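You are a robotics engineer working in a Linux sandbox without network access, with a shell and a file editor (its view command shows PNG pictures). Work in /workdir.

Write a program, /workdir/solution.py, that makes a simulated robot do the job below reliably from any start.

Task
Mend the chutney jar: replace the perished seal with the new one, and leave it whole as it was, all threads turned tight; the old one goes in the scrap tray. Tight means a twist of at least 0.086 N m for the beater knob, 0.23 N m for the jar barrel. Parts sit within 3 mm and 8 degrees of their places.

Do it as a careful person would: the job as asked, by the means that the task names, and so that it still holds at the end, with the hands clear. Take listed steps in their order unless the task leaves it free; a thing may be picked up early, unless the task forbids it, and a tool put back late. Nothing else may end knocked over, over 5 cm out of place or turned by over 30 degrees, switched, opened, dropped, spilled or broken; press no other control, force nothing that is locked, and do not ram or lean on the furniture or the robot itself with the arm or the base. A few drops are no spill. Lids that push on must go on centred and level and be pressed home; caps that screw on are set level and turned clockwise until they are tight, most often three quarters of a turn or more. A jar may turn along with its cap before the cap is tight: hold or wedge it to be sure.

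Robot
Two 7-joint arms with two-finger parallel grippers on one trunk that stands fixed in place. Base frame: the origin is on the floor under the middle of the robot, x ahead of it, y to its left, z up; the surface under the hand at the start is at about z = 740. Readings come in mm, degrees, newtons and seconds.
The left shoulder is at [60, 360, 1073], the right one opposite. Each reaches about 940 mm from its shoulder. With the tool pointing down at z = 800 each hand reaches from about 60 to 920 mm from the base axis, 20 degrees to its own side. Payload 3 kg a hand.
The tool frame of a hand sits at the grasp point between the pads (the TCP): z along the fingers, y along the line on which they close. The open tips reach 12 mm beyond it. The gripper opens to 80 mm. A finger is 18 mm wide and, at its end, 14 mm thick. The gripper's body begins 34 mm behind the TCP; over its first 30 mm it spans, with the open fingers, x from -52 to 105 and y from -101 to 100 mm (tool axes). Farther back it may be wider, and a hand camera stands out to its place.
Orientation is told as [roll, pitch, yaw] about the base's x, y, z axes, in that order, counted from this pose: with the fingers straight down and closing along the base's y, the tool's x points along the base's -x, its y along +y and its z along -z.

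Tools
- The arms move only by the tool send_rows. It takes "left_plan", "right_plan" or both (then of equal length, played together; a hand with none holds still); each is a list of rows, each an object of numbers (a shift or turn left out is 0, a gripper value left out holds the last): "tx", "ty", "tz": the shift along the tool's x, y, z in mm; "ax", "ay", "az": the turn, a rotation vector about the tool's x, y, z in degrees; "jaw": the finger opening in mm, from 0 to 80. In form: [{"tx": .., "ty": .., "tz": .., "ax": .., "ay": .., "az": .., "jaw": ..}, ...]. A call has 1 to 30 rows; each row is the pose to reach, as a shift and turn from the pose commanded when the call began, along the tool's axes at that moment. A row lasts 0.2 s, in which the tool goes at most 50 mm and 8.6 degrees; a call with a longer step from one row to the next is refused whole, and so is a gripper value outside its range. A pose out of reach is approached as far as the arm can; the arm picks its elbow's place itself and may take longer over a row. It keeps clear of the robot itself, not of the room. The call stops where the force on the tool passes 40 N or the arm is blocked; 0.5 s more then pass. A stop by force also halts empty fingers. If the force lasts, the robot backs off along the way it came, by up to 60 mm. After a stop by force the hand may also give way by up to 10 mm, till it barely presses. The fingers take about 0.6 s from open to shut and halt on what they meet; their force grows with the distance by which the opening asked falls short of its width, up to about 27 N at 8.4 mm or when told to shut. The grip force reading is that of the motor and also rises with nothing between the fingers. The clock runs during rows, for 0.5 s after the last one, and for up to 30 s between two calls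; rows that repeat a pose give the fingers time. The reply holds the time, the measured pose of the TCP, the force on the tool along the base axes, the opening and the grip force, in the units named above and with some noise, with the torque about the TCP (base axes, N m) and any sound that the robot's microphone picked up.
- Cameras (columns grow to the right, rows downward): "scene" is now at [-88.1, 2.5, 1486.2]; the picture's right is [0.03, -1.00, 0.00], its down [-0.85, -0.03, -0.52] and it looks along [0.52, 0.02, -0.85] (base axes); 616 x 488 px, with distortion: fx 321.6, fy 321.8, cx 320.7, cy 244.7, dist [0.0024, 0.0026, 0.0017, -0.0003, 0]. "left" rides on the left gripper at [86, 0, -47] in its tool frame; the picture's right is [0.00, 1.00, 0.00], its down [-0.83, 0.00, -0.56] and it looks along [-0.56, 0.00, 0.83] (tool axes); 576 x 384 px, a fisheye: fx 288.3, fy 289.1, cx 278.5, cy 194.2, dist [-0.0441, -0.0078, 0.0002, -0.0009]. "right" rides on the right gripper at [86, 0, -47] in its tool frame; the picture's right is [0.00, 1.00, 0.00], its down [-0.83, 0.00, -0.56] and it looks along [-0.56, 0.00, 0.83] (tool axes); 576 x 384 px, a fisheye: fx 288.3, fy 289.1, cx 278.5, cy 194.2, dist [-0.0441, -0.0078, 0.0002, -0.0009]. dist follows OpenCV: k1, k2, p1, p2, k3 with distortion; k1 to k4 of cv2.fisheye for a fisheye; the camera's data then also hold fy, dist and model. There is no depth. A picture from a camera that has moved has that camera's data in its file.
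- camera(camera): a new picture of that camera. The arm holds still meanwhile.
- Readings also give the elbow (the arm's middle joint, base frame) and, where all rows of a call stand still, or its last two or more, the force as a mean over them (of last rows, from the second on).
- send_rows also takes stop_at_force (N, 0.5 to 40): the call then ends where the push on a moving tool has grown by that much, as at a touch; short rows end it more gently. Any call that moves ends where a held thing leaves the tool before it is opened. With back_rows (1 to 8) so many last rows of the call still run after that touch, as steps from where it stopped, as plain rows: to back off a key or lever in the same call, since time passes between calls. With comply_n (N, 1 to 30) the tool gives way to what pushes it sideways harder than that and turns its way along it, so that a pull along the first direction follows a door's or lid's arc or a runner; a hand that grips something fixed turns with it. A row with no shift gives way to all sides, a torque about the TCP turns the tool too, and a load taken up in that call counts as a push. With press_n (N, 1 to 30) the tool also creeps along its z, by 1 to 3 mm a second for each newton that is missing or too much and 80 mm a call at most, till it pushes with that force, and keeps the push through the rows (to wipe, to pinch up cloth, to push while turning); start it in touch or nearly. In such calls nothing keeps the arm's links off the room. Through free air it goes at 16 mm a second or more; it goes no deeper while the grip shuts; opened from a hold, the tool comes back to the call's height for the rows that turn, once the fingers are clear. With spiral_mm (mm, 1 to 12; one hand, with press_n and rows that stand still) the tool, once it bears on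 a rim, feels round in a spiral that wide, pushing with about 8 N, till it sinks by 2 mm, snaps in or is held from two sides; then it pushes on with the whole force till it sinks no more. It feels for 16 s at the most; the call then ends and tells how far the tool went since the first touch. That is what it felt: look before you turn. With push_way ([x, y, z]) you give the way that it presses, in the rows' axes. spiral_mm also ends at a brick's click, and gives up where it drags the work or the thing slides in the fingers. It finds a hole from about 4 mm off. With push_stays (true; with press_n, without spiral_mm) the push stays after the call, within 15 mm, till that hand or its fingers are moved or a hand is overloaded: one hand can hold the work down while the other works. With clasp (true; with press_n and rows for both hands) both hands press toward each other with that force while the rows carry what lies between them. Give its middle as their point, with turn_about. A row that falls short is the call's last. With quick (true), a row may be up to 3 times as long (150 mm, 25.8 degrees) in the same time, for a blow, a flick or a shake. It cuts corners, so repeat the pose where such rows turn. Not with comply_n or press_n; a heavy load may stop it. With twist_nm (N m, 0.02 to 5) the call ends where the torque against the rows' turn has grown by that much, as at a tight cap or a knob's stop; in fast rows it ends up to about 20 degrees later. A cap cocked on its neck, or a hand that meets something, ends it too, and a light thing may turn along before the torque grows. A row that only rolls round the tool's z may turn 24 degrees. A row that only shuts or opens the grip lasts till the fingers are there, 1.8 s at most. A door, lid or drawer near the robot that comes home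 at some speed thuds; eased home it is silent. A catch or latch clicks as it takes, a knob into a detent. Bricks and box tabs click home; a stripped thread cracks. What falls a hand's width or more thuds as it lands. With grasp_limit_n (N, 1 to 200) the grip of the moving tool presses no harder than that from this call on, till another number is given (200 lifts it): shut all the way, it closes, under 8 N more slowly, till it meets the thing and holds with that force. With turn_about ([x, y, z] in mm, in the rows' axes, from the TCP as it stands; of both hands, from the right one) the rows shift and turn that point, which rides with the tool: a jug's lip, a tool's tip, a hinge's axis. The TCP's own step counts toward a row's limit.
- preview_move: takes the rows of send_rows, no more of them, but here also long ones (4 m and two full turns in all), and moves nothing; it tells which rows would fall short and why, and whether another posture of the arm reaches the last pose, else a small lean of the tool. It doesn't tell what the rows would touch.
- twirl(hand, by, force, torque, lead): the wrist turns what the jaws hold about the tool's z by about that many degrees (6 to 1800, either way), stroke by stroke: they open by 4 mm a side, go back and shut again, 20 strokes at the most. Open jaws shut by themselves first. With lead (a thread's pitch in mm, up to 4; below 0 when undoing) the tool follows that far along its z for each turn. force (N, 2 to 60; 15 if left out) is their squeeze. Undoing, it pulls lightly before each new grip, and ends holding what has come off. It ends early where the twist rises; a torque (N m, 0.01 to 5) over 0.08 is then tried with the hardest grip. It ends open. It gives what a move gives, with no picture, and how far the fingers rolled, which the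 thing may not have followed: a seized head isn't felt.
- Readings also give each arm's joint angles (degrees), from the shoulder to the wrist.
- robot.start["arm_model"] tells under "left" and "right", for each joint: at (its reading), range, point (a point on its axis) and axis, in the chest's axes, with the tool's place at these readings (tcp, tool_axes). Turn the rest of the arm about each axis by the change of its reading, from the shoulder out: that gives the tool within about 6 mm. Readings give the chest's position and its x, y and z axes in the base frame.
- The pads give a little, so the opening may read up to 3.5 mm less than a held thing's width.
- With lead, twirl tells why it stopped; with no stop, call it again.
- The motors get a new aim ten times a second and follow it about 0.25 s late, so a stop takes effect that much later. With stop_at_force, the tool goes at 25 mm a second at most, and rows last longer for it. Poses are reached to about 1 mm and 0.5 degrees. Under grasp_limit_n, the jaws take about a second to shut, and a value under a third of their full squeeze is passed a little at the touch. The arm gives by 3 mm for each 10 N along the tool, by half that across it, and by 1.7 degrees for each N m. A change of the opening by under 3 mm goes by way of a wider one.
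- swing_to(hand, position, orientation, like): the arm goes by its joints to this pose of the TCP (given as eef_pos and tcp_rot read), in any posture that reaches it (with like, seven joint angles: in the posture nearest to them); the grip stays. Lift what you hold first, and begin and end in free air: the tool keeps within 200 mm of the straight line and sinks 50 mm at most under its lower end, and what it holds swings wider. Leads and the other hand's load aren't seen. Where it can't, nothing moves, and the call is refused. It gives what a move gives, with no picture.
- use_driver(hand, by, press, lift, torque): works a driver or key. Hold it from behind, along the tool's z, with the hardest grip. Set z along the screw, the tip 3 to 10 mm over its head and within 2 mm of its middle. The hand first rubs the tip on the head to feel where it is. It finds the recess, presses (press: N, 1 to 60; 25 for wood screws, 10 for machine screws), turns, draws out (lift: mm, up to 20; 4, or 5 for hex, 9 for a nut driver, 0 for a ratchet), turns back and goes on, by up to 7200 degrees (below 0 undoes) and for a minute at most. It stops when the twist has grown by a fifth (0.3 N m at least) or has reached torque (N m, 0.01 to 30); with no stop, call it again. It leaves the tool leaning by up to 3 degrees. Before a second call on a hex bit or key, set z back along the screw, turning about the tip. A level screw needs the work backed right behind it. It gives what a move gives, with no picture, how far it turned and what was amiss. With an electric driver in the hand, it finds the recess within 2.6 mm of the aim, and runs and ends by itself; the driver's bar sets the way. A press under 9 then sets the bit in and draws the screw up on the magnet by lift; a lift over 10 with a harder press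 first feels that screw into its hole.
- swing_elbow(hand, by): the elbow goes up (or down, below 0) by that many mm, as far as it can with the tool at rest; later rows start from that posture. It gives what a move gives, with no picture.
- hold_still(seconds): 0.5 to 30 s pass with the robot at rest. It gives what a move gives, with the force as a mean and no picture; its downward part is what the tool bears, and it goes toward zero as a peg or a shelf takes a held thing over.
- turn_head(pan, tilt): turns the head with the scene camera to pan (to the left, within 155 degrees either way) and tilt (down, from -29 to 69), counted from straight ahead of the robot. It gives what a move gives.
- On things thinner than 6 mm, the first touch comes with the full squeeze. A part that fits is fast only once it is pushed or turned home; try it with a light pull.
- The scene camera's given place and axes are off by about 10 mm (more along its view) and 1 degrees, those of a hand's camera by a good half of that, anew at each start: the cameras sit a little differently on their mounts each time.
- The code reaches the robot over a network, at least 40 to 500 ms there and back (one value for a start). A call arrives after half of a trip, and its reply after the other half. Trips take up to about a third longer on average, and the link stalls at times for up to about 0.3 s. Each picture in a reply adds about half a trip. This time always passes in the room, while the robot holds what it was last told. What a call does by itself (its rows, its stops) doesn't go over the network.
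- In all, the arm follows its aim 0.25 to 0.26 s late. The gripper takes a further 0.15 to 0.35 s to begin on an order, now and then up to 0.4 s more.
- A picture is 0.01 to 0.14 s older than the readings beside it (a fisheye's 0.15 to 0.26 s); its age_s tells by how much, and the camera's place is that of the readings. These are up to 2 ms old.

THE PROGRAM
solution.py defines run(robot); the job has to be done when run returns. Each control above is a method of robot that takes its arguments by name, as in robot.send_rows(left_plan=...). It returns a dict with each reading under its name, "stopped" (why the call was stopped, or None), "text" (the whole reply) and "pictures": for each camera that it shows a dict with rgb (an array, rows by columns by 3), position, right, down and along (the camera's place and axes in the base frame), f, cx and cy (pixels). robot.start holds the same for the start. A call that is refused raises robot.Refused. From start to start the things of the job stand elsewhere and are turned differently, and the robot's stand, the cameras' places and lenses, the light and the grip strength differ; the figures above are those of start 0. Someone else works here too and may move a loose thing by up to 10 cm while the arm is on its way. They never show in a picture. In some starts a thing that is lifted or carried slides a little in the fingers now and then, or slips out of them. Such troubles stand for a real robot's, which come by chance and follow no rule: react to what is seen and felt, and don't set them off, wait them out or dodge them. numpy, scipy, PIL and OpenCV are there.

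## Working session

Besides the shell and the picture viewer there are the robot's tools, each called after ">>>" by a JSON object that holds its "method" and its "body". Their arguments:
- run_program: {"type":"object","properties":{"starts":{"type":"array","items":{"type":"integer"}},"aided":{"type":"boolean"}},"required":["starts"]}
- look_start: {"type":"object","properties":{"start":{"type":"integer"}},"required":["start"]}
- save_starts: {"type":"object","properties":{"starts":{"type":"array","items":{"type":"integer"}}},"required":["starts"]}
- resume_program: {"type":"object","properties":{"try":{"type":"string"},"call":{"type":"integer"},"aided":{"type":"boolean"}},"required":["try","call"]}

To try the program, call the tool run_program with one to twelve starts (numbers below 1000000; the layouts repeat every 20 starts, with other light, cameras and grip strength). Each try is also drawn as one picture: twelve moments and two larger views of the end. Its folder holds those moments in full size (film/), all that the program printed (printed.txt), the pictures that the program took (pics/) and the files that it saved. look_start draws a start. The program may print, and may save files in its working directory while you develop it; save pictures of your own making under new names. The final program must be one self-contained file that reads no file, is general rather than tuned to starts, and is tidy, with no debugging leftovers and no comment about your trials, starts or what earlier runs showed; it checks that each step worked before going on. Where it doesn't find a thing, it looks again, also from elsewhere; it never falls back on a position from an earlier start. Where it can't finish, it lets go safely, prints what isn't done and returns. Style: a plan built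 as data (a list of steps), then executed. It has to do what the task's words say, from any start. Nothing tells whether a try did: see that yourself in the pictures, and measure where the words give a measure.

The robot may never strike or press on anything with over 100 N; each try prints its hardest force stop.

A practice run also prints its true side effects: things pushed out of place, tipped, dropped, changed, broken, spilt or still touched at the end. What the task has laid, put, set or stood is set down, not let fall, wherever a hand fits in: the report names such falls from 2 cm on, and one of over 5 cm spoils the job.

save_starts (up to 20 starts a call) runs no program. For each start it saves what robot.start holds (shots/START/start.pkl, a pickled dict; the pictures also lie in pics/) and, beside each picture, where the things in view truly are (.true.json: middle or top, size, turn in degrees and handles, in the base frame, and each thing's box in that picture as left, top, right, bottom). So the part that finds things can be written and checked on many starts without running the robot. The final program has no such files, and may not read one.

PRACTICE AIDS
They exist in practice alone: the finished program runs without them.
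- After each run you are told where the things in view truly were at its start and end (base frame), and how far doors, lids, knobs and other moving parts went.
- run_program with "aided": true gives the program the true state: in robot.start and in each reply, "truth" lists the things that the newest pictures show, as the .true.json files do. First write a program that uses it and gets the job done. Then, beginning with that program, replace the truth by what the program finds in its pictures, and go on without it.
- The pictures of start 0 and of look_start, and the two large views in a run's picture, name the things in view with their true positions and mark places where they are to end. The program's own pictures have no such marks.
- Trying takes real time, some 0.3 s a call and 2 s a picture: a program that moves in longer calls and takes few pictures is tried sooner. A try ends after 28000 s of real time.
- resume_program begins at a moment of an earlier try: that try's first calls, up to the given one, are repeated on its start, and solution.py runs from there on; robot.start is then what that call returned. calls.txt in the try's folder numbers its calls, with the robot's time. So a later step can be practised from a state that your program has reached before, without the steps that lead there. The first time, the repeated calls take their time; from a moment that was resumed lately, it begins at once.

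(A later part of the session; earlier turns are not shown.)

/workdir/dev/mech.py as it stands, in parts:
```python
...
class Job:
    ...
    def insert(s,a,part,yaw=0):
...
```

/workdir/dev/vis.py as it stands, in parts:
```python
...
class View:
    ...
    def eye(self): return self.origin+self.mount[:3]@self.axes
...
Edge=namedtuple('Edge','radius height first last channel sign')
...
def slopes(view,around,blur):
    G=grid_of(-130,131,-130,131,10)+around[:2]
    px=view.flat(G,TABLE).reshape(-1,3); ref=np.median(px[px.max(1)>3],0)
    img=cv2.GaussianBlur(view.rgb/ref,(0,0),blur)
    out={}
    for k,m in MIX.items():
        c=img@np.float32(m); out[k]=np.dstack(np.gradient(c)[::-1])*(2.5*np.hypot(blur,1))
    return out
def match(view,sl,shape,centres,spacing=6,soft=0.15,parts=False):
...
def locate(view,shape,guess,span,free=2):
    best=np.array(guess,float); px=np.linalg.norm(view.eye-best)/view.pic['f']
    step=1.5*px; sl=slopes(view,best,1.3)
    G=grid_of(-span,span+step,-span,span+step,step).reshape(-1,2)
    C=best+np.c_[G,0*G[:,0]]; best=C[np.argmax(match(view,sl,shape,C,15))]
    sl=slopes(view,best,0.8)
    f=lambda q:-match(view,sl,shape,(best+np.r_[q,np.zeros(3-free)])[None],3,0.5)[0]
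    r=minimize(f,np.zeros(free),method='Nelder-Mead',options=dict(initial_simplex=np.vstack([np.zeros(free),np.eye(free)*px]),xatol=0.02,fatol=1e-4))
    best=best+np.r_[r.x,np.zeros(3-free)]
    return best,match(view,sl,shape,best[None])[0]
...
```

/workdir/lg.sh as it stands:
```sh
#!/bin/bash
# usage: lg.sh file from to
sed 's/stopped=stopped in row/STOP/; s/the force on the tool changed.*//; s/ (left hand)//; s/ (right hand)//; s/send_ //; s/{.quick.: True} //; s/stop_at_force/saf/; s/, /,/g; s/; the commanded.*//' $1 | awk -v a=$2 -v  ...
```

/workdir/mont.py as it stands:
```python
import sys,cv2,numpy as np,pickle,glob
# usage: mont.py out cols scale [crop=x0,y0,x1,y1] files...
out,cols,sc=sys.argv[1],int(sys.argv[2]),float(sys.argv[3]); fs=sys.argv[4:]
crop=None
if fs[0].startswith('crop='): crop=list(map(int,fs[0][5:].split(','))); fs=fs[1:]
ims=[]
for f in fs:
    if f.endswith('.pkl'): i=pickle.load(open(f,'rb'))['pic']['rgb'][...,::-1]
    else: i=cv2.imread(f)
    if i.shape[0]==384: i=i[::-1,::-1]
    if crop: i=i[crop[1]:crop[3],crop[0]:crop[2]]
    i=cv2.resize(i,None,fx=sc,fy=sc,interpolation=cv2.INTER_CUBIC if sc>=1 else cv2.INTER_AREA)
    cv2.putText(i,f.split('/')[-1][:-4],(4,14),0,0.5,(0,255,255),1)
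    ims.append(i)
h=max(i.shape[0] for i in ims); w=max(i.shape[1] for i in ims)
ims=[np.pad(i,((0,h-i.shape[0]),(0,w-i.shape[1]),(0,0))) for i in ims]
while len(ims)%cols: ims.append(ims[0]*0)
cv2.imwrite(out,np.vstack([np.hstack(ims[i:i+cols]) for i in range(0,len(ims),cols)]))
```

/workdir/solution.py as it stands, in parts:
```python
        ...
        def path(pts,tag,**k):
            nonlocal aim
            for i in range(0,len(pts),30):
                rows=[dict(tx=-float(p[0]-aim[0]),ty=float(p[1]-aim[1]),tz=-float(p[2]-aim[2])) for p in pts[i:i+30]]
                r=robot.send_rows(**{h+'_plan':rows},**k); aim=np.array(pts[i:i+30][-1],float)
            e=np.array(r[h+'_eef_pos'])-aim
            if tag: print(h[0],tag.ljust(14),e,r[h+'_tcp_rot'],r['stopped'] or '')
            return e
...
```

View /workdir/runs/013_start13/film.png

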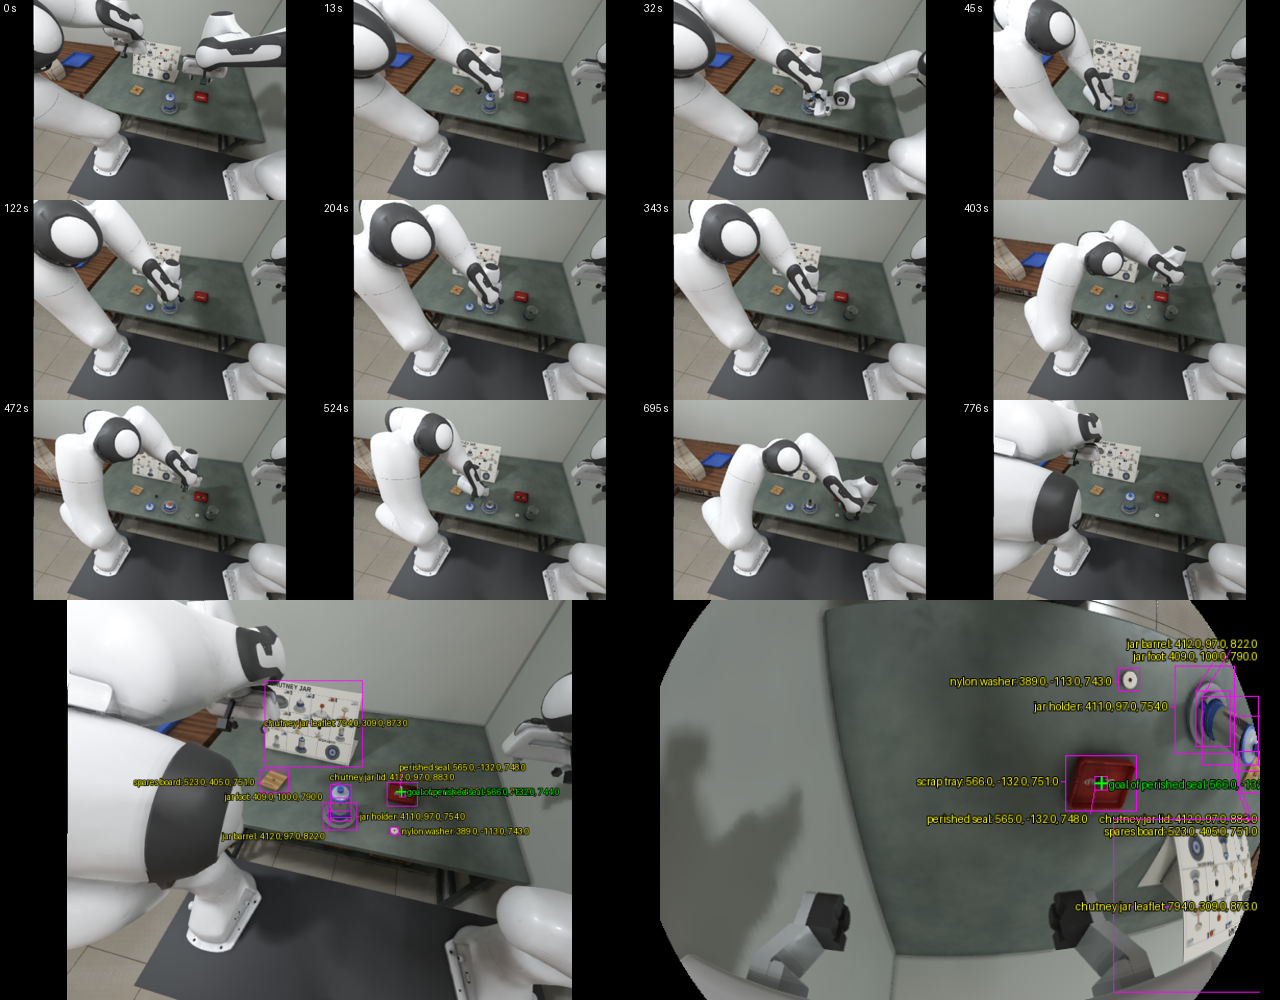

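```bash
cd /workdir; python3 - <<'E'
import pickle,glob,numpy as np
key={'lid':'chutney jar lid','barrel':'jar barrel','knob':'beater knob','beater':'wire beater','brass':'thrust washer','nylon':'nylon washer','old':'perished seal','new':'new seal'}
for s in (1,2,5,7,13):
    print('==',s); out=[]
    for f in sorted(glob.glob(f'runs/013_start{s}/*.pkl')):
        w=f.split('/')[-1][:-4].split('_')
        if len(w)<3: continue
        d=pickle.load(open(f,'rb')); T={t['name']:t for t in d['truth']}; t=T.get(key[w[2]])
        if not t: continue
        p=np.array(d['rep'][d['cam']+'_eef_pos'])
        if w[1] in('held','lifted','over'): out.append(f"{w[1][0]}.{w[2]}{(np.array(t['centre'])-p).round().astype(int).tolist()}t{t['tilt']}".replace(' ',''))
        elif w[1]=='see' and np.linalg.norm(np.array(t['centre'][:2])-p[:2])>4: out.append(f"\n  SEE {w[0]} {w[2]} t={d['rep']['t']} at {t['centre']} hand {p.round().tolist()}\n")
    print(' '.join(out))
E
./lg.sh runs/013_start7/printed.txt 229 241 120
```

```text
== 1
h.lid[1,0,-14]t1 h.barrel[0,0,-26]t0 h.knob[0,0,-16]t0 h.beater[0,0,-7]t0 h.brass[-1,0,-9]t0 h.nylon[1,0,-8]t0 h.old[1,0,-8]t0 l.new[0,0,-6]t0 o.new[0,0,-6]t0 l.nylon[0,0,-9]t0 o.nylon[0,0,-10]t0 l.brass[0,0,-10]t0 o.brass[0,0,-10]t0 l.beater[0,0,-6]t1 o.beater[0,0,-6]t0 l.knob[0,0,-9]t0 o.knob[0,0,-9]t0 l.barrel[0,0,-27]t0 o.barrel[0,0,-27]t0 l.lid[0,0,-14]t0 o.lid[0,0,-14]t0
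== 2
h.lid[0,0,-13]t0 h.barrel[0,1,-35]t1 h.knob[0,0,-19]t0 
  SEE 084 beater t=508.3 at [759.0, -73.0, 815.0] hand [762.0, -70.0, 877.0]
 h.beater[0,0,-6]t0 
  SEE 100 brass t=528.0 at [759.0, -73.0, 806.0] hand [762.0, -70.0, 865.0]
 h.brass[-2,0,-10]t0 
  SEE 116 nylon t=545.6 at [758.0, -74.0, 800.0] hand [762.0, -70.0, 858.0]
 h.nylon[1,0,-10]t0 
  SEE 132 old t=564.3 at [759.0, -74.0, 792.0] hand [763.0, -71.0, 852.0]
 h.old[0,0,-7]t0 l.new[-2,0,-10]t1 l.new[0,0,-7]t0 o.new[0,0,-7]t0 l.nylon[-1,0,-10]t0 o.nylon[-1,0,-10]t0 l.brass[2,0,-10]t0 o.brass[1,0,-10]t0 l.beater[0,0,-7]t1 o.beater[1,0,-7]t1 l.knob[0,0,-8]t0 o.knob[0,0,-9]t0 l.barrel[1,-1,-28]t0 o.barrel[1,0,-28]t0 l.lid[1,0,-12]t0 o.lid[2,0,-13]t0
== 5
h.lid[0,0,-14]t0 h.barrel[1,0,-28]t0 h.knob[0,0,-10]t0 h.beater[0,0,-6]t0 h.brass[-1,1,-11]t0 h.nylon[0,0,-9]t0 h.old[0,0,-8]t0 l.new[-1,0,-6]t2 l.new[0,0,-6]t1 o.new[0,0,-6]t1 l.nylon[-1,0,-10]t0 o.nylon[0,1,-10]t0 l.brass[3,0,-21]t0 o.brass[-117,-95,-121]t0 
  SEE 233 beater t=594.7 at [434.0, -13.0, 746.0] hand [492.0, -60.0, 807.0]
 l.beater[0,0,-6]t1 o.beater[0,0,-6]t1 l.knob[0,0,-8]t0 o.knob[0,0,-9]t0 l.barrel[-1,0,-29]t0 o.barrel[-1,0,-28]t0 l.lid[1,0,-12]t0 o.lid[0,0,-12]t0
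== 7
h.lid[0,0,-14]t0 h.barrel[0,1,-30]t1 h.knob[1,0,-16]t0 h.beater[0,0,-6]t0 h.brass[1,0,-9]t0 
  SEE 112 nylon t=382.5 at [645.0, 259.0, 743.0] hand [702.0, 122.0, 858.0]
 h.nylon[1,0,-116]t0 h.old[1,0,-8]t1 l.old[0,0,-9]t0 l.new[0,0,-7]t0 o.new[-1,0,-7]t0 l.nylon[0,0,-22]t0 o.nylon[-56,139,-121]t0 l.brass[0,0,-4]t0 o.brass[0,0,-4]t0 
  SEE 236 beater t=558.8 at [613.0, -18.0, 746.0] hand [579.0, 31.0, 808.0]
 
  SEE 240 beater t=562.6 at [622.0, -32.0, 746.0] hand [613.0, -19.0, 807.0]
 l.beater[0,0,-7]t1 o.beater[0,0,-6]t1 
  SEE 262 knob t=596.1 at [585.0, 152.0, 749.0] hand [557.0, 161.0, 812.0]
 l.knob[2,0,-8]t0 o.knob[2,0,-8]t0 l.barrel[1,0,-28]t0 o.barrel[1,0,-29]t0 l.lid[0,0,-13]t0 o.lid[0,1,-14]t0
== 13
h.lid[0,0,-13]t1 h.barrel[-1,0,-26]t0 h.knob[0,0,-12]t1 h.beater[0,0,-6]t1 h.brass[1,0,-9]t0 h.nylon[0,0,-10]t2 h.old[0,0,-9]t0 l.new[-2,0,-7]t3 o.new[0,0,-7]t3 
  SEE 169 nylon t=440.0 at [403.0, -98.0, 743.0] hand [453.0, -48.0, 799.0]
 
  SEE 173 nylon t=443.4 at [389.0, -113.0, 743.0] hand [403.0, -98.0, 802.0]
 l.nylon[-12,-5,-59]t0 o.nylon[-24,-209,-123]t0 l.brass[1,1,-10]t0 o.brass[1,0,-10]t0 l.beater[0,0,-7]t0 o.beater[0,0,-8]t9 l.knob[0,0,-8]t0 o.knob[-1,0,-8]t0 
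  SEE 260 barrel t=691.6 at [404.0, -199.0, 784.0] hand [404.0, -195.0, 883.0]
 l.barrel[1,0,-27]t0 o.barrel[1,0,-27]t0 l.lid[-1,0,-12]t0 o.lid[-1,0,-16]t1
229 l {'saf': 2} t 551.7 p [702.0,121.1,813.2] r [-0.1,0.0,-0.4] F [0.2,0.5,-0.2] Tz 0.02 w 25.5 31.6
230 l  t 553.5 p [702.0,121.1,813.3] r [-0.1,-0.1,-0.4] F [0.04,0.23,-0.17] Tz 0.02 w 37.7 0.1
231 l  t 554.8 p [700.5,120.5,864.2] r [-0.1,-0.1,-0.4] F [0.2,-0.4,-0.3] Tz 0.0 w 37.7 0.1
232 camera left on brass
      TRUTH [('jar foot',[698.0,124.0,790.0],-124.0,0),('thrust washer',[702.0,121.0,806.0],-126.0,0)]
233 l  t 556.0 p [700.5,120.4,864.1] r [-0.1,-0.1,-0.4] F [0.15,0.04,-0.09] Tz -0.04 w 37.7 0.0
234 l  t 557.5 p [580.4,31.5,861.0] r [0.2,-0.1,11.0] F [-0.2,0.5,-0.5] Tz 0.01 w 49.6 0.1
235 l  t 558.8 p [579.1,30.6,807.8] r [0.2,0.1,10.8] F [0.5,-0.7,-0.5] Tz 0.01 w 49.6 0.1
236 camera left see beater
      TRUTH [('wire beater',[613.0,-18.0,746.0],-124.0,0)]
MOVED [580.  32.] [613. -18.]
237 l  t 560.2 p [580.6,32.6,860.2] r [0.2,0.1,10.8] F [0.8,0.5,-0.9] Tz 0.0 w 49.6 0.0
238 l  t 561.3 p [614.5,-17.6,859.2] r [-0.1,-0.1,11.4] F [0.0,-0.6,-0.5] Tz 0.02 w 49.6 0.1
239 l  t 562.6 p [612.9,-19.1,806.8] r [-0.1,-0.1,11.0] F [0.2,1.1,0.3] Tz -0.02 w 49.6 0.2
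240 camera left see beater
      TRUTH [('wire beater',[622.0,-32.0,746.0],-124.0,0)]
241 l  t 564.0 p [621.3,-31.3,767.2] r [-0.1,0.0,11.0] F [0.2,-0.2,0.3] Tz 0.01 w 49.6 0.1
```

```bash
cd /workdir; python3 mont.py tmp/m.png 6 1.5 crop=190,40,390,270 runs/013_start1/*_{see,held,put,over,on,lifted}_{knob,beater,brass,nylon,new}.pkl 2>&1 | tail -1; ls runs/013_start1/*.pkl | xargs -n1 basename | tr '\n' ' '
```

```text
FileNotFoundError: [Errno 2] No such file or directory: 'runs/013_start1/*_held_new.pkl'
007_scene.pkl 009_cal0.pkl 011_cal.pkl 013_cal.pkl 015_cal.pkl 031_held_lid.pkl 038_put_lid.pkl 042_see_barrel.pkl 050_held_barrel.pkl 056_put_barrel.pkl 060_see_knob.pkl 070_held_knob.pkl 076_put_knob.pkl 080_see_beater.pkl 086_held_beater.pkl 092_put_beater.pkl 096_see_brass.pkl 102_held_brass.pkl 108_put_brass.pkl 112_see_nylon.pkl 118_held_nylon.pkl 124_put_nylon.pkl 128_see_old.pkl 134_held_old.pkl 136_bare.pkl 138_tray.pkl 144_put_old.pkl 148_see_new.pkl 153_lifted_new.pkl 157_over_new.pkl 165_on_new.pkl 169_see_nylon.pkl 174_lifted_nylon.pkl 178_over_nylon.pkl 186_on_nylon.pkl 190_see_brass.pkl 195_lifted_brass.pkl 199_over_brass.pkl 208_on_brass.pkl 212_see_beater.pkl 217_lifted_beater.pkl 221_over_beater.pkl 230_on_beater.pkl 234_see_knob.pkl 239_lifted_knob.pkl 243_over_knob.pkl 253_on_knob.pkl 257_see_barrel.pkl 262_lifted_barrel.pkl 265_over_barrel.pkl 273_on_barrel.pkl 277_see_lid.pkl 282_lifted_lid.pkl 285_over_lid.pkl 292_on_lid.pkl 295_end.pkl 
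```

```bash
cd /workdir; r=runs/013_start1; python3 mont.py tmp/m.png 6 1.6 crop=195,40,395,270 $r/{060,076,080,086,092,096,108,112,124,128,136,148,153,157,165,178,199,221,239,243,042,257,265,285}_*.pkl
```

```text
(no output)
```

View /workdir/tmp/m.png

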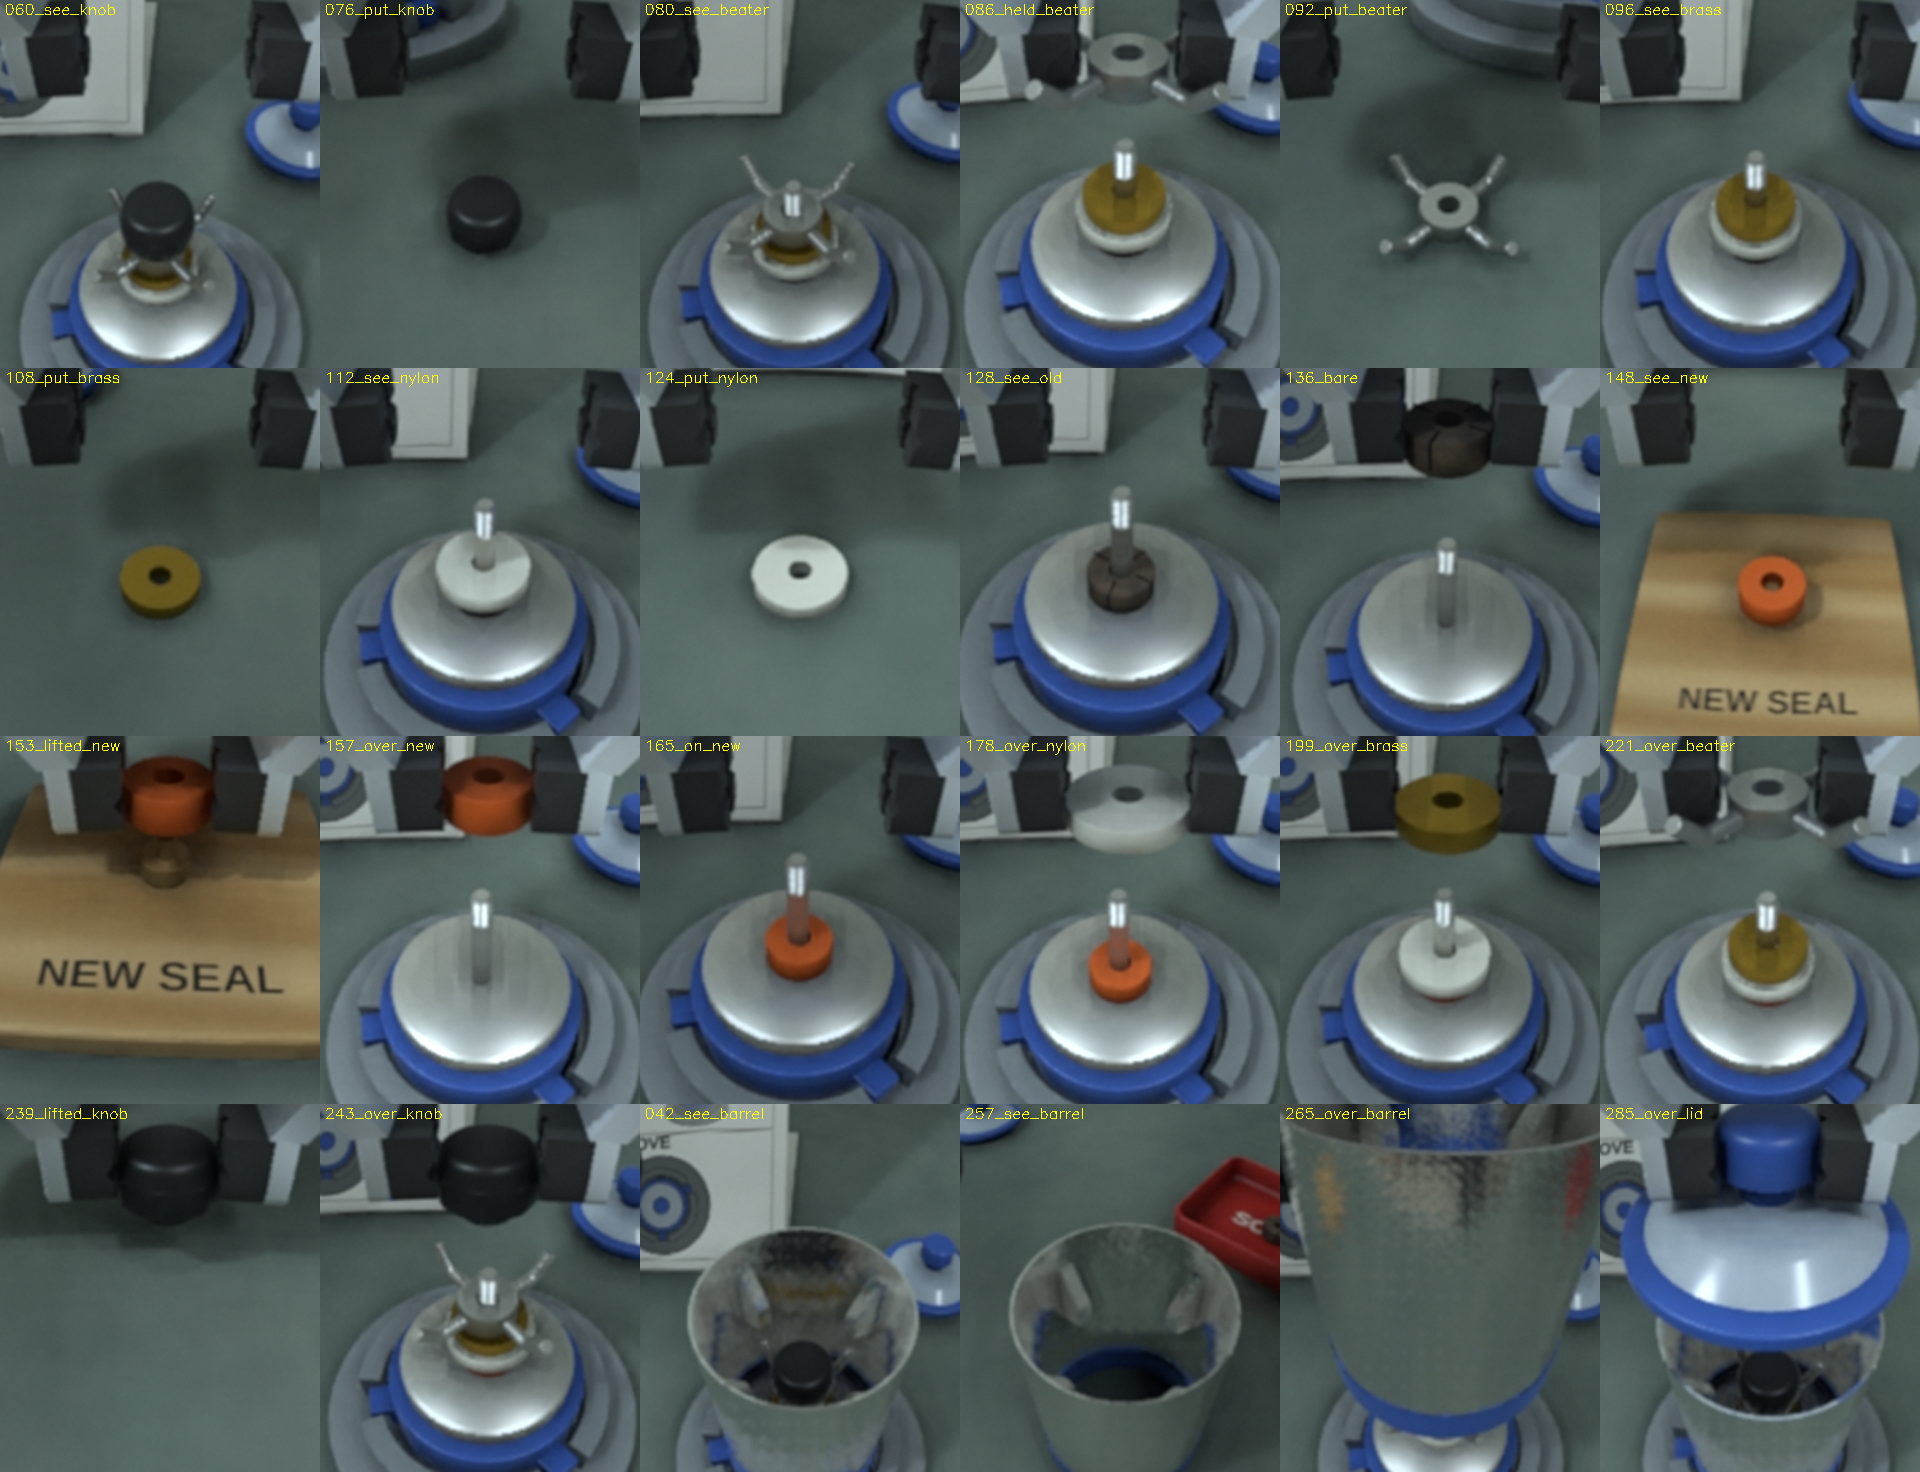

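```bash
cd /workdir; cat > dev/data.py <<'E'
import pickle,glob,numpy as np
from vis import *
np.set_printoptions(precision=2,suppress=True,linewidth=220)
KEY={'lid':'chutney jar lid','barrel':'jar barrel','knob':'beater knob','beater':'wire beater','brass':'thrust washer','nylon':'nylon washer','old':'perished seal','new':'new seal'}
def load(pat):
    for f in sorted(glob.glob('/workdir/runs/'+pat+'.pkl')):
        d=pickle.load(open(f,'rb')); d['f']=f[14:-4]; d['T']={t['name']:t for t in d['truth'] or []}; d['v']=View(d['pic'],d['mount']); d['p']=np.array(d['rep'][d['cam']+'_eef_pos']) if d['cam']!='scene' else None
        if d['mount'] is not None or d['cam']=='scene': yield d
def base(t): return np.array([*t['centre'][:2],t['foot_top_z'][0]],float)
def tune(samples,shape,free,span=3,rounds=2):
    """samples: (view,base). free: list of (edge index, 'radius'|'height')"""
    shape=list(shape)
    for it in range(rounds):
        P=[locate(v,shape,b,span)[0] for v,b in samples]; SL=[slopes(v,b,0.8) for v,b in samples]
        for i in sorted({i for i,_ in free}):
            ks=[k for j,k in free if j==i]; e=shape[i]
            mk=lambda q:e._replace(**{k:round(float(getattr(e,k)+x),2) for k,x in zip(ks,q)})
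            f=lambda q:-np.mean([match(v,s,[mk(q)],p[None],4,0.5)[0] for (v,_),s,p in zip(samples,SL,P)])
            import itertools
            q0=min(itertools.product(*[np.arange(-1.5,1.6,0.5)]*len(ks)),key=f)
            r=minimize(f,q0,method='Nelder-Mead',options=dict(initial_simplex=np.array(q0)+np.vstack([np.zeros(len(ks)),0.3*np.eye(len(ks))]),xatol=0.03)); shape[i]=mk(r.x)
    return shape
def report(name,samples,shape,span=3):
    R=[locate(v,shape,b,span) for v,b in samples]; E=np.array([r[0][:2]-b[:2] for r,(v,b) in zip(R,samples)])
    ax=np.array([(b-v.eye)[:2]/np.linalg.norm((b-v.eye)[:2]) for v,b in samples])
    parts=np.array([np.ravel(match(v,slopes(v,b,0.8),shape,r[0][None],parts=True)) for r,(v,b) in zip(R,samples)])
    print(name,len(R),'along',(E*ax).sum(1).mean().round(2),'sd',E.std(0),'max',abs(E).max().round(1),'score min/mean',np.min([r[1] for r in R]).round(2),np.mean([r[1] for r in R]).round(2))
    for e,m,n in zip(shape,parts.mean(0),parts.min(0)): print('    ',tuple(e),m.round(2),n.round(2))
E
cat > tmp/t4.py <<'E'
import sys; sys.path.insert(0,'dev')
from data import *
def on_table(n):
    out=[]
    for pat in ('put','see'):
        for d in load(f'013_start*/*_{pat}_{n}'):
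            t=d['T'].get(KEY[n])
            if t and t['tilt']==0 and t['foot_top_z'][0] in (740,756) and np.linalg.norm(base(t)[:2]-d['p'][:2])<5: out.append((d['v'],base(t)))
    return out
def disc(r,h,ch,s): return [Edge(r,h,90,270,ch,s),Edge(r,0,-80,80,ch,s),Edge(3.3,h,0,350,'light',1)]
R='radius';H='height'
for n,sh,fr in [('brass',disc(11.75,6,'warm',-1),[(0,R),(1,R),(2,R)]),('nylon',disc(13.75,6,'light',-1),[(0,R),(1,R),(2,R)]),('new',disc(9.75,9,'red',-1),[(0,R),(1,R),(2,R)]),
    ('beater',disc(9.5,8,'light',-1)+[Edge(9.5,8,-80,80,'light',-1)],[(0,R),(1,R),(2,R),(3,R)]),
    ('knob',[Edge(11,17,90,270,'light',1),Edge(11.3,6,-80,80,'light',1)],[(0,H),(1,H)]),
    ('barrel',[Edge(34.2,88,0,355,'light',-1),Edge(33,88,0,355,'light',1),Edge(34,0,-60,60,'blue',-1),Edge(34,10,-60,60,'blue',1)],[(0,R),(1,R),(2,H),(3,H)]),
    ('lid',[Edge(29.1,11.5,-135,135,'blue',1),Edge(35,8,-135,135,'blue',-1)],[(1,R),(1,H)])]:
    S=on_table(n); report(n,S,tune(S,sh,fr))
S=[]
for n in ('see_brass','see_nylon','see_old','bare','on_new','over_new','on_nylon','on_brass','see_beater','see_knob'):
    for d in load(f'013_start[1257]*/*_{n}'):
        c=[t for k,t in d['T'].items() if 'foot_top_z' in t and t['foot_top_z'][0] in(788,797) and t['tilt']==0]
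        if c: S.append((d['v'],np.array([*c[0]['centre'][:2],778.])))
sh=[Edge(30.3,0,-85,85,'blue',1),Edge(29.5,9.5,100,150,'light',-1),Edge(29.5,9.5,210,260,'light',-1),Edge(36,0,-100,100,'blue',-1)]
report('foot',S,tune(S,sh,[(0,R),(0,H),(1,R),(2,R),(3,R),(3,H)]))
E
python3 tmp/t4.py
```

```text
brass 8 along -0.47 sd [0.22 0.21] max 1.0 score min/mean 0.79 0.81
     (11.48, 6, 90, 270, 'warm', -1) 0.86 0.84
     (10.84, 0, -80, 80, 'warm', -1) 0.69 0.62
     (3.24, 6, 0, 350, 'light', 1) 0.84 0.81
nylon 8 along -0.04 sd [1.5  0.25] max 3.9 score min/mean 0.59 0.81
     (13.42, 6, 90, 270, 'light', -1) 0.82 0.39
     (10.45, 0, -80, 80, 'light', -1) 0.6 0.36
     (3.28, 6, 0, 350, 'light', 1) 0.89 0.8
new 6 along -0.59 sd [0.6  0.58] max 1.6 score min/mean 0.77 0.8
     (9.62, 9, 90, 270, 'red', -1) 0.84 0.8
     (9.27, 0, -80, 80, 'red', -1) 0.7 0.67
     (3.28, 9, 0, 350, 'light', 1) 0.83 0.78
beater 9 along -0.64 sd [0.17 0.61] max 1.3 score min/mean 0.77 0.8
     (8.56, 8, 90, 270, 'light', -1) 0.73 0.65
     (3.98, 0, -80, 80, 'light', -1) 0.67 0.63
     (3.26, 8, 0, 350, 'light', 1) 0.88 0.86
     (8.7, 8, -80, 80, 'light', -1) 0.84 0.81
knob 9 along -1.95 sd [0.55 0.35] max 2.7 score min/mean 0.55 0.61
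     (11, 16.29, 90, 270, 'light', 1) 0.59 0.56
     (11.3, 8.31, -80, 80, 'light', 1) 0.63 0.54
barrel 12 along -0.7 sd [0.37 0.47] max 1.3 score min/mean 0.65 0.68
     (33.99, 88, 0, 355, 'light', -1) 0.75 0.7
     (32.29, 88, 0, 355, 'light', 1) 0.7 0.6
     (34, -0.97, -60, 60, 'blue', -1) 0.59 0.4
     (34, 17.01, -60, 60, 'blue', 1) 0.55 0.43
lid 12 along -0.17 sd [0.26 0.41] max 0.8 score min/mean 0.79 0.8
     (29.1, 11.5, -135, 135, 'blue', 1) 0.79 0.78
     (35.18, 9.08, -135, 135, 'blue', -1) 0.81 0.81
foot 65 along -1.0 sd [2.84 1.7 ] max 19.3 score min/mean 0.0 0.53
     (30.02, 0.97, -85, 85, 'blue', 1) 0.63 -0.04
     (28.91, 9.5, 100, 150, 'light', -1) 0.45 -0.48
     (28.85, 9.5, 210, 260, 'light', -1) 0.49 -0.32
     (35.65, -1.68, -100, 100, 'blue', -1) 0.48 0.0
```

```bash
cd /workdir; ls; ls dev tmp runs | head -100; cat dev/vis.py
```

```text
__pycache__
dev
ik.py
lg.sh
lib0.py
lib1.py
mont.py
pics
runs
shots
solution.py
start0
tmp
dev:
__pycache__
data.py
mech.py
run_mech.py
vis.py

runs:
002_start5
003_start5
004_start5
005_start5
006_start5
007_start5
008_start5
009_start5
010_start5
011_start5
012_start0
012_start1
012_start13
012_start2
013_start0
013_start1
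013_start13
013_start2
013_start5
013_start7
014_start5

tmp:
a.png
b.png
l.png
lefts.png
m.png
m2.png
ortho20.py
scenes0.png
scenes1.png
scenes2.png
scenes3.png
t1.py
t2.py
t3.py
t4.py
import cv2, numpy as np
from scipy import ndimage
from scipy.optimize import least_squares, minimize
from scipy.spatial.transform import Rotation
TABLE=740.0
class View:
    def __init__(self,pic,mount=None):
        self.pic=pic; self.mount=np.zeros(6) if mount is None else mount
        self.axes=np.array([pic['right'],pic['down'],pic['along']],float)
        self.origin=np.array(pic['position'],float)
        self.rgb=pic['rgb'].astype(np.float32)
    @property
    def eye(self): return self.origin+self.mount[:3]@self.axes
    def local(self,points,mount=None):
        m=self.mount if mount is None else mount
        return ((points-self.origin)@self.axes.T-m[:3])@Rotation.from_rotvec(m[3:],degrees=True).as_matrix()
    def project(self,points):
        d=self.local(points); pic=self.pic; k=pic['dist']
        if pic.get('model')=='fisheye':
            r=np.hypot(d[...,0],d[...,1])+1e-9; t=np.arctan2(r,d[...,2])
            s=t*(1+k[0]*t**2+k[1]*t**4+k[2]*t**6+k[3]*t**8)/r
            x,y=d[...,0]*s,d[...,1]*s; ok=t<1.0
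        else:
            u,v=d[...,0]/np.maximum(d[...,2],1),d[...,1]/np.maximum(d[...,2],1); r=u*u+v*v
            s=1+k[0]*r+k[1]*r*r+k[4]*r**3
            x,y=u*s+2*k[2]*u*v+k[3]*(r+2*u*u),v*s+k[2]*(r+2*v*v)+2*k[3]*u*v; ok=r<3
        return np.where(ok[...,None],np.stack([pic['f']*x+pic['cx'],pic['fy']*y+pic['cy']],-1),-99)
    def sample(self,img,uv):
        uv=uv.astype(np.float32)
        return cv2.remap(img,uv[...,0],uv[...,1],cv2.INTER_LINEAR)
    def flat(self,grid,z,img=None):
        return self.sample(self.rgb if img is None else img,self.project(np.dstack([grid,np.full(grid.shape[:2],z)])))
def grid_of(x0,x1,y0,y1,step):
    return np.stack(np.meshgrid(np.arange(x0,x1,step),np.arange(y0,y1,step),indexing='ij'),-1).astype(float)

from collections import namedtuple
Edge=namedtuple('Edge','radius height first last channel sign')
MIX={'blue':(-.5,-.5,1),'warm':(1,0,-1),'red':(1,-1,0),'light':(1/3,1/3,1/3)}
def slopes(view,around,blur):
    G=grid_of(-130,131,-130,131,10)+around[:2]
    px=view.flat(G,TABLE).reshape(-1,3); ref=np.median(px[px.max(1)>3],0)
    img=cv2.GaussianBlur(view.rgb/ref,(0,0),blur)
    out={}
    for k,m in MIX.items():
        c=img@np.float32(m); out[k]=np.dstack(np.gradient(c)[::-1])*(2.5*np.hypot(blur,1))
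    return out
def match(view,sl,shape,centres,spacing=6,soft=0.15,parts=False):
    to=view.eye-centres; az=np.arctan2(to[:,1],to[:,0])[:,None]; res=[]
    for e in shape:
        a=az+np.radians(np.linspace(e.first,e.last,max(4,int((e.last-e.first)/spacing))))
        uv=view.project(centres[:,None]+np.stack([e.radius*np.cos(a),e.radius*np.sin(a),0*a+e.height],-1))
        t=np.gradient(uv,axis=1); t/=np.linalg.norm(t,axis=-1,keepdims=True)+1e-9
        g=np.stack([ndimage.map_coordinates(sl[e.channel][...,i],[uv[...,1],uv[...,0]],order=1) for i in (0,1)],-1)
        across=g[...,1]*t[...,0]-g[...,0]*t[...,1]
        across=abs(across) if e.sign==0 else across*e.sign
        res.append(across/(np.linalg.norm(g,axis=-1)+soft))
    return [r.mean(1) for r in res] if parts else np.hstack(res).mean(1)
def locate(view,shape,guess,span,free=2):
    best=np.array(guess,float); px=np.linalg.norm(view.eye-best)/view.pic['f']
    step=1.5*px; sl=slopes(view,best,1.3)
    G=grid_of(-span,span+step,-span,span+step,step).reshape(-1,2)
    C=best+np.c_[G,0*G[:,0]]; best=C[np.argmax(match(view,sl,shape,C,15))]
    sl=slopes(view,best,0.8)
    f=lambda q:-match(view,sl,shape,(best+np.r_[q,np.zeros(3-free)])[None],3,0.5)[0]
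    r=minimize(f,np.zeros(free),method='Nelder-Mead',options=dict(initial_simplex=np.vstack([np.zeros(free),np.eye(free)*px]),xatol=0.02,fatol=1e-4))
    best=best+np.r_[r.x,np.zeros(3-free)]
    return best,match(view,sl,shape,best[None])[0]
RING=[Edge(29.1,0,-135,135,'blue',1)]
LIDS=RING+[Edge(35,-3,-135,135,'blue',-1)]
def ring3(v,guess):
    tries=[]
    for dz in (-9,-6,-3,0,3,6,9):
        d=guess-v.eye; tries.append(locate(v,LIDS,guess+d/d[2]*dz,14 if not tries else 14))
    return locate(v,RING,max(tries,key=lambda t:t[1])[0],1.0,3)
def calibrate(pics,J,z,verbose=False):
    m=np.zeros(6); J=np.array([*J[:2],z],float); vs=[View(p) for p in pics]; fits=None
    for it in range(2):
        for v in vs: v.mount=m
        fits=[ring3(v,J) if it==0 else locate(v,RING,J,1.0,3) for v in vs]
        loc=[v.local(f[0]) for v,f in zip(vs,fits)]
        def res(x):
            out=[]
            for v,l in zip(vs,loc):
                e=v.local(np.r_[x[6:8],z],x[:6])-l; u=l/np.linalg.norm(l); al=e@u; k=np.linalg.norm(l)/130
                out+=list((e-al*u)/(0.1*k))+[al/(0.5*k*k)]
            return np.r_[out,x[:3]/4,x[3:6]/0.6]
        r=least_squares(res,np.r_[m,J[:2]]); m=r.x[:6]; J[:2]=r.x[6:8]
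    return m,J,r.cost
```

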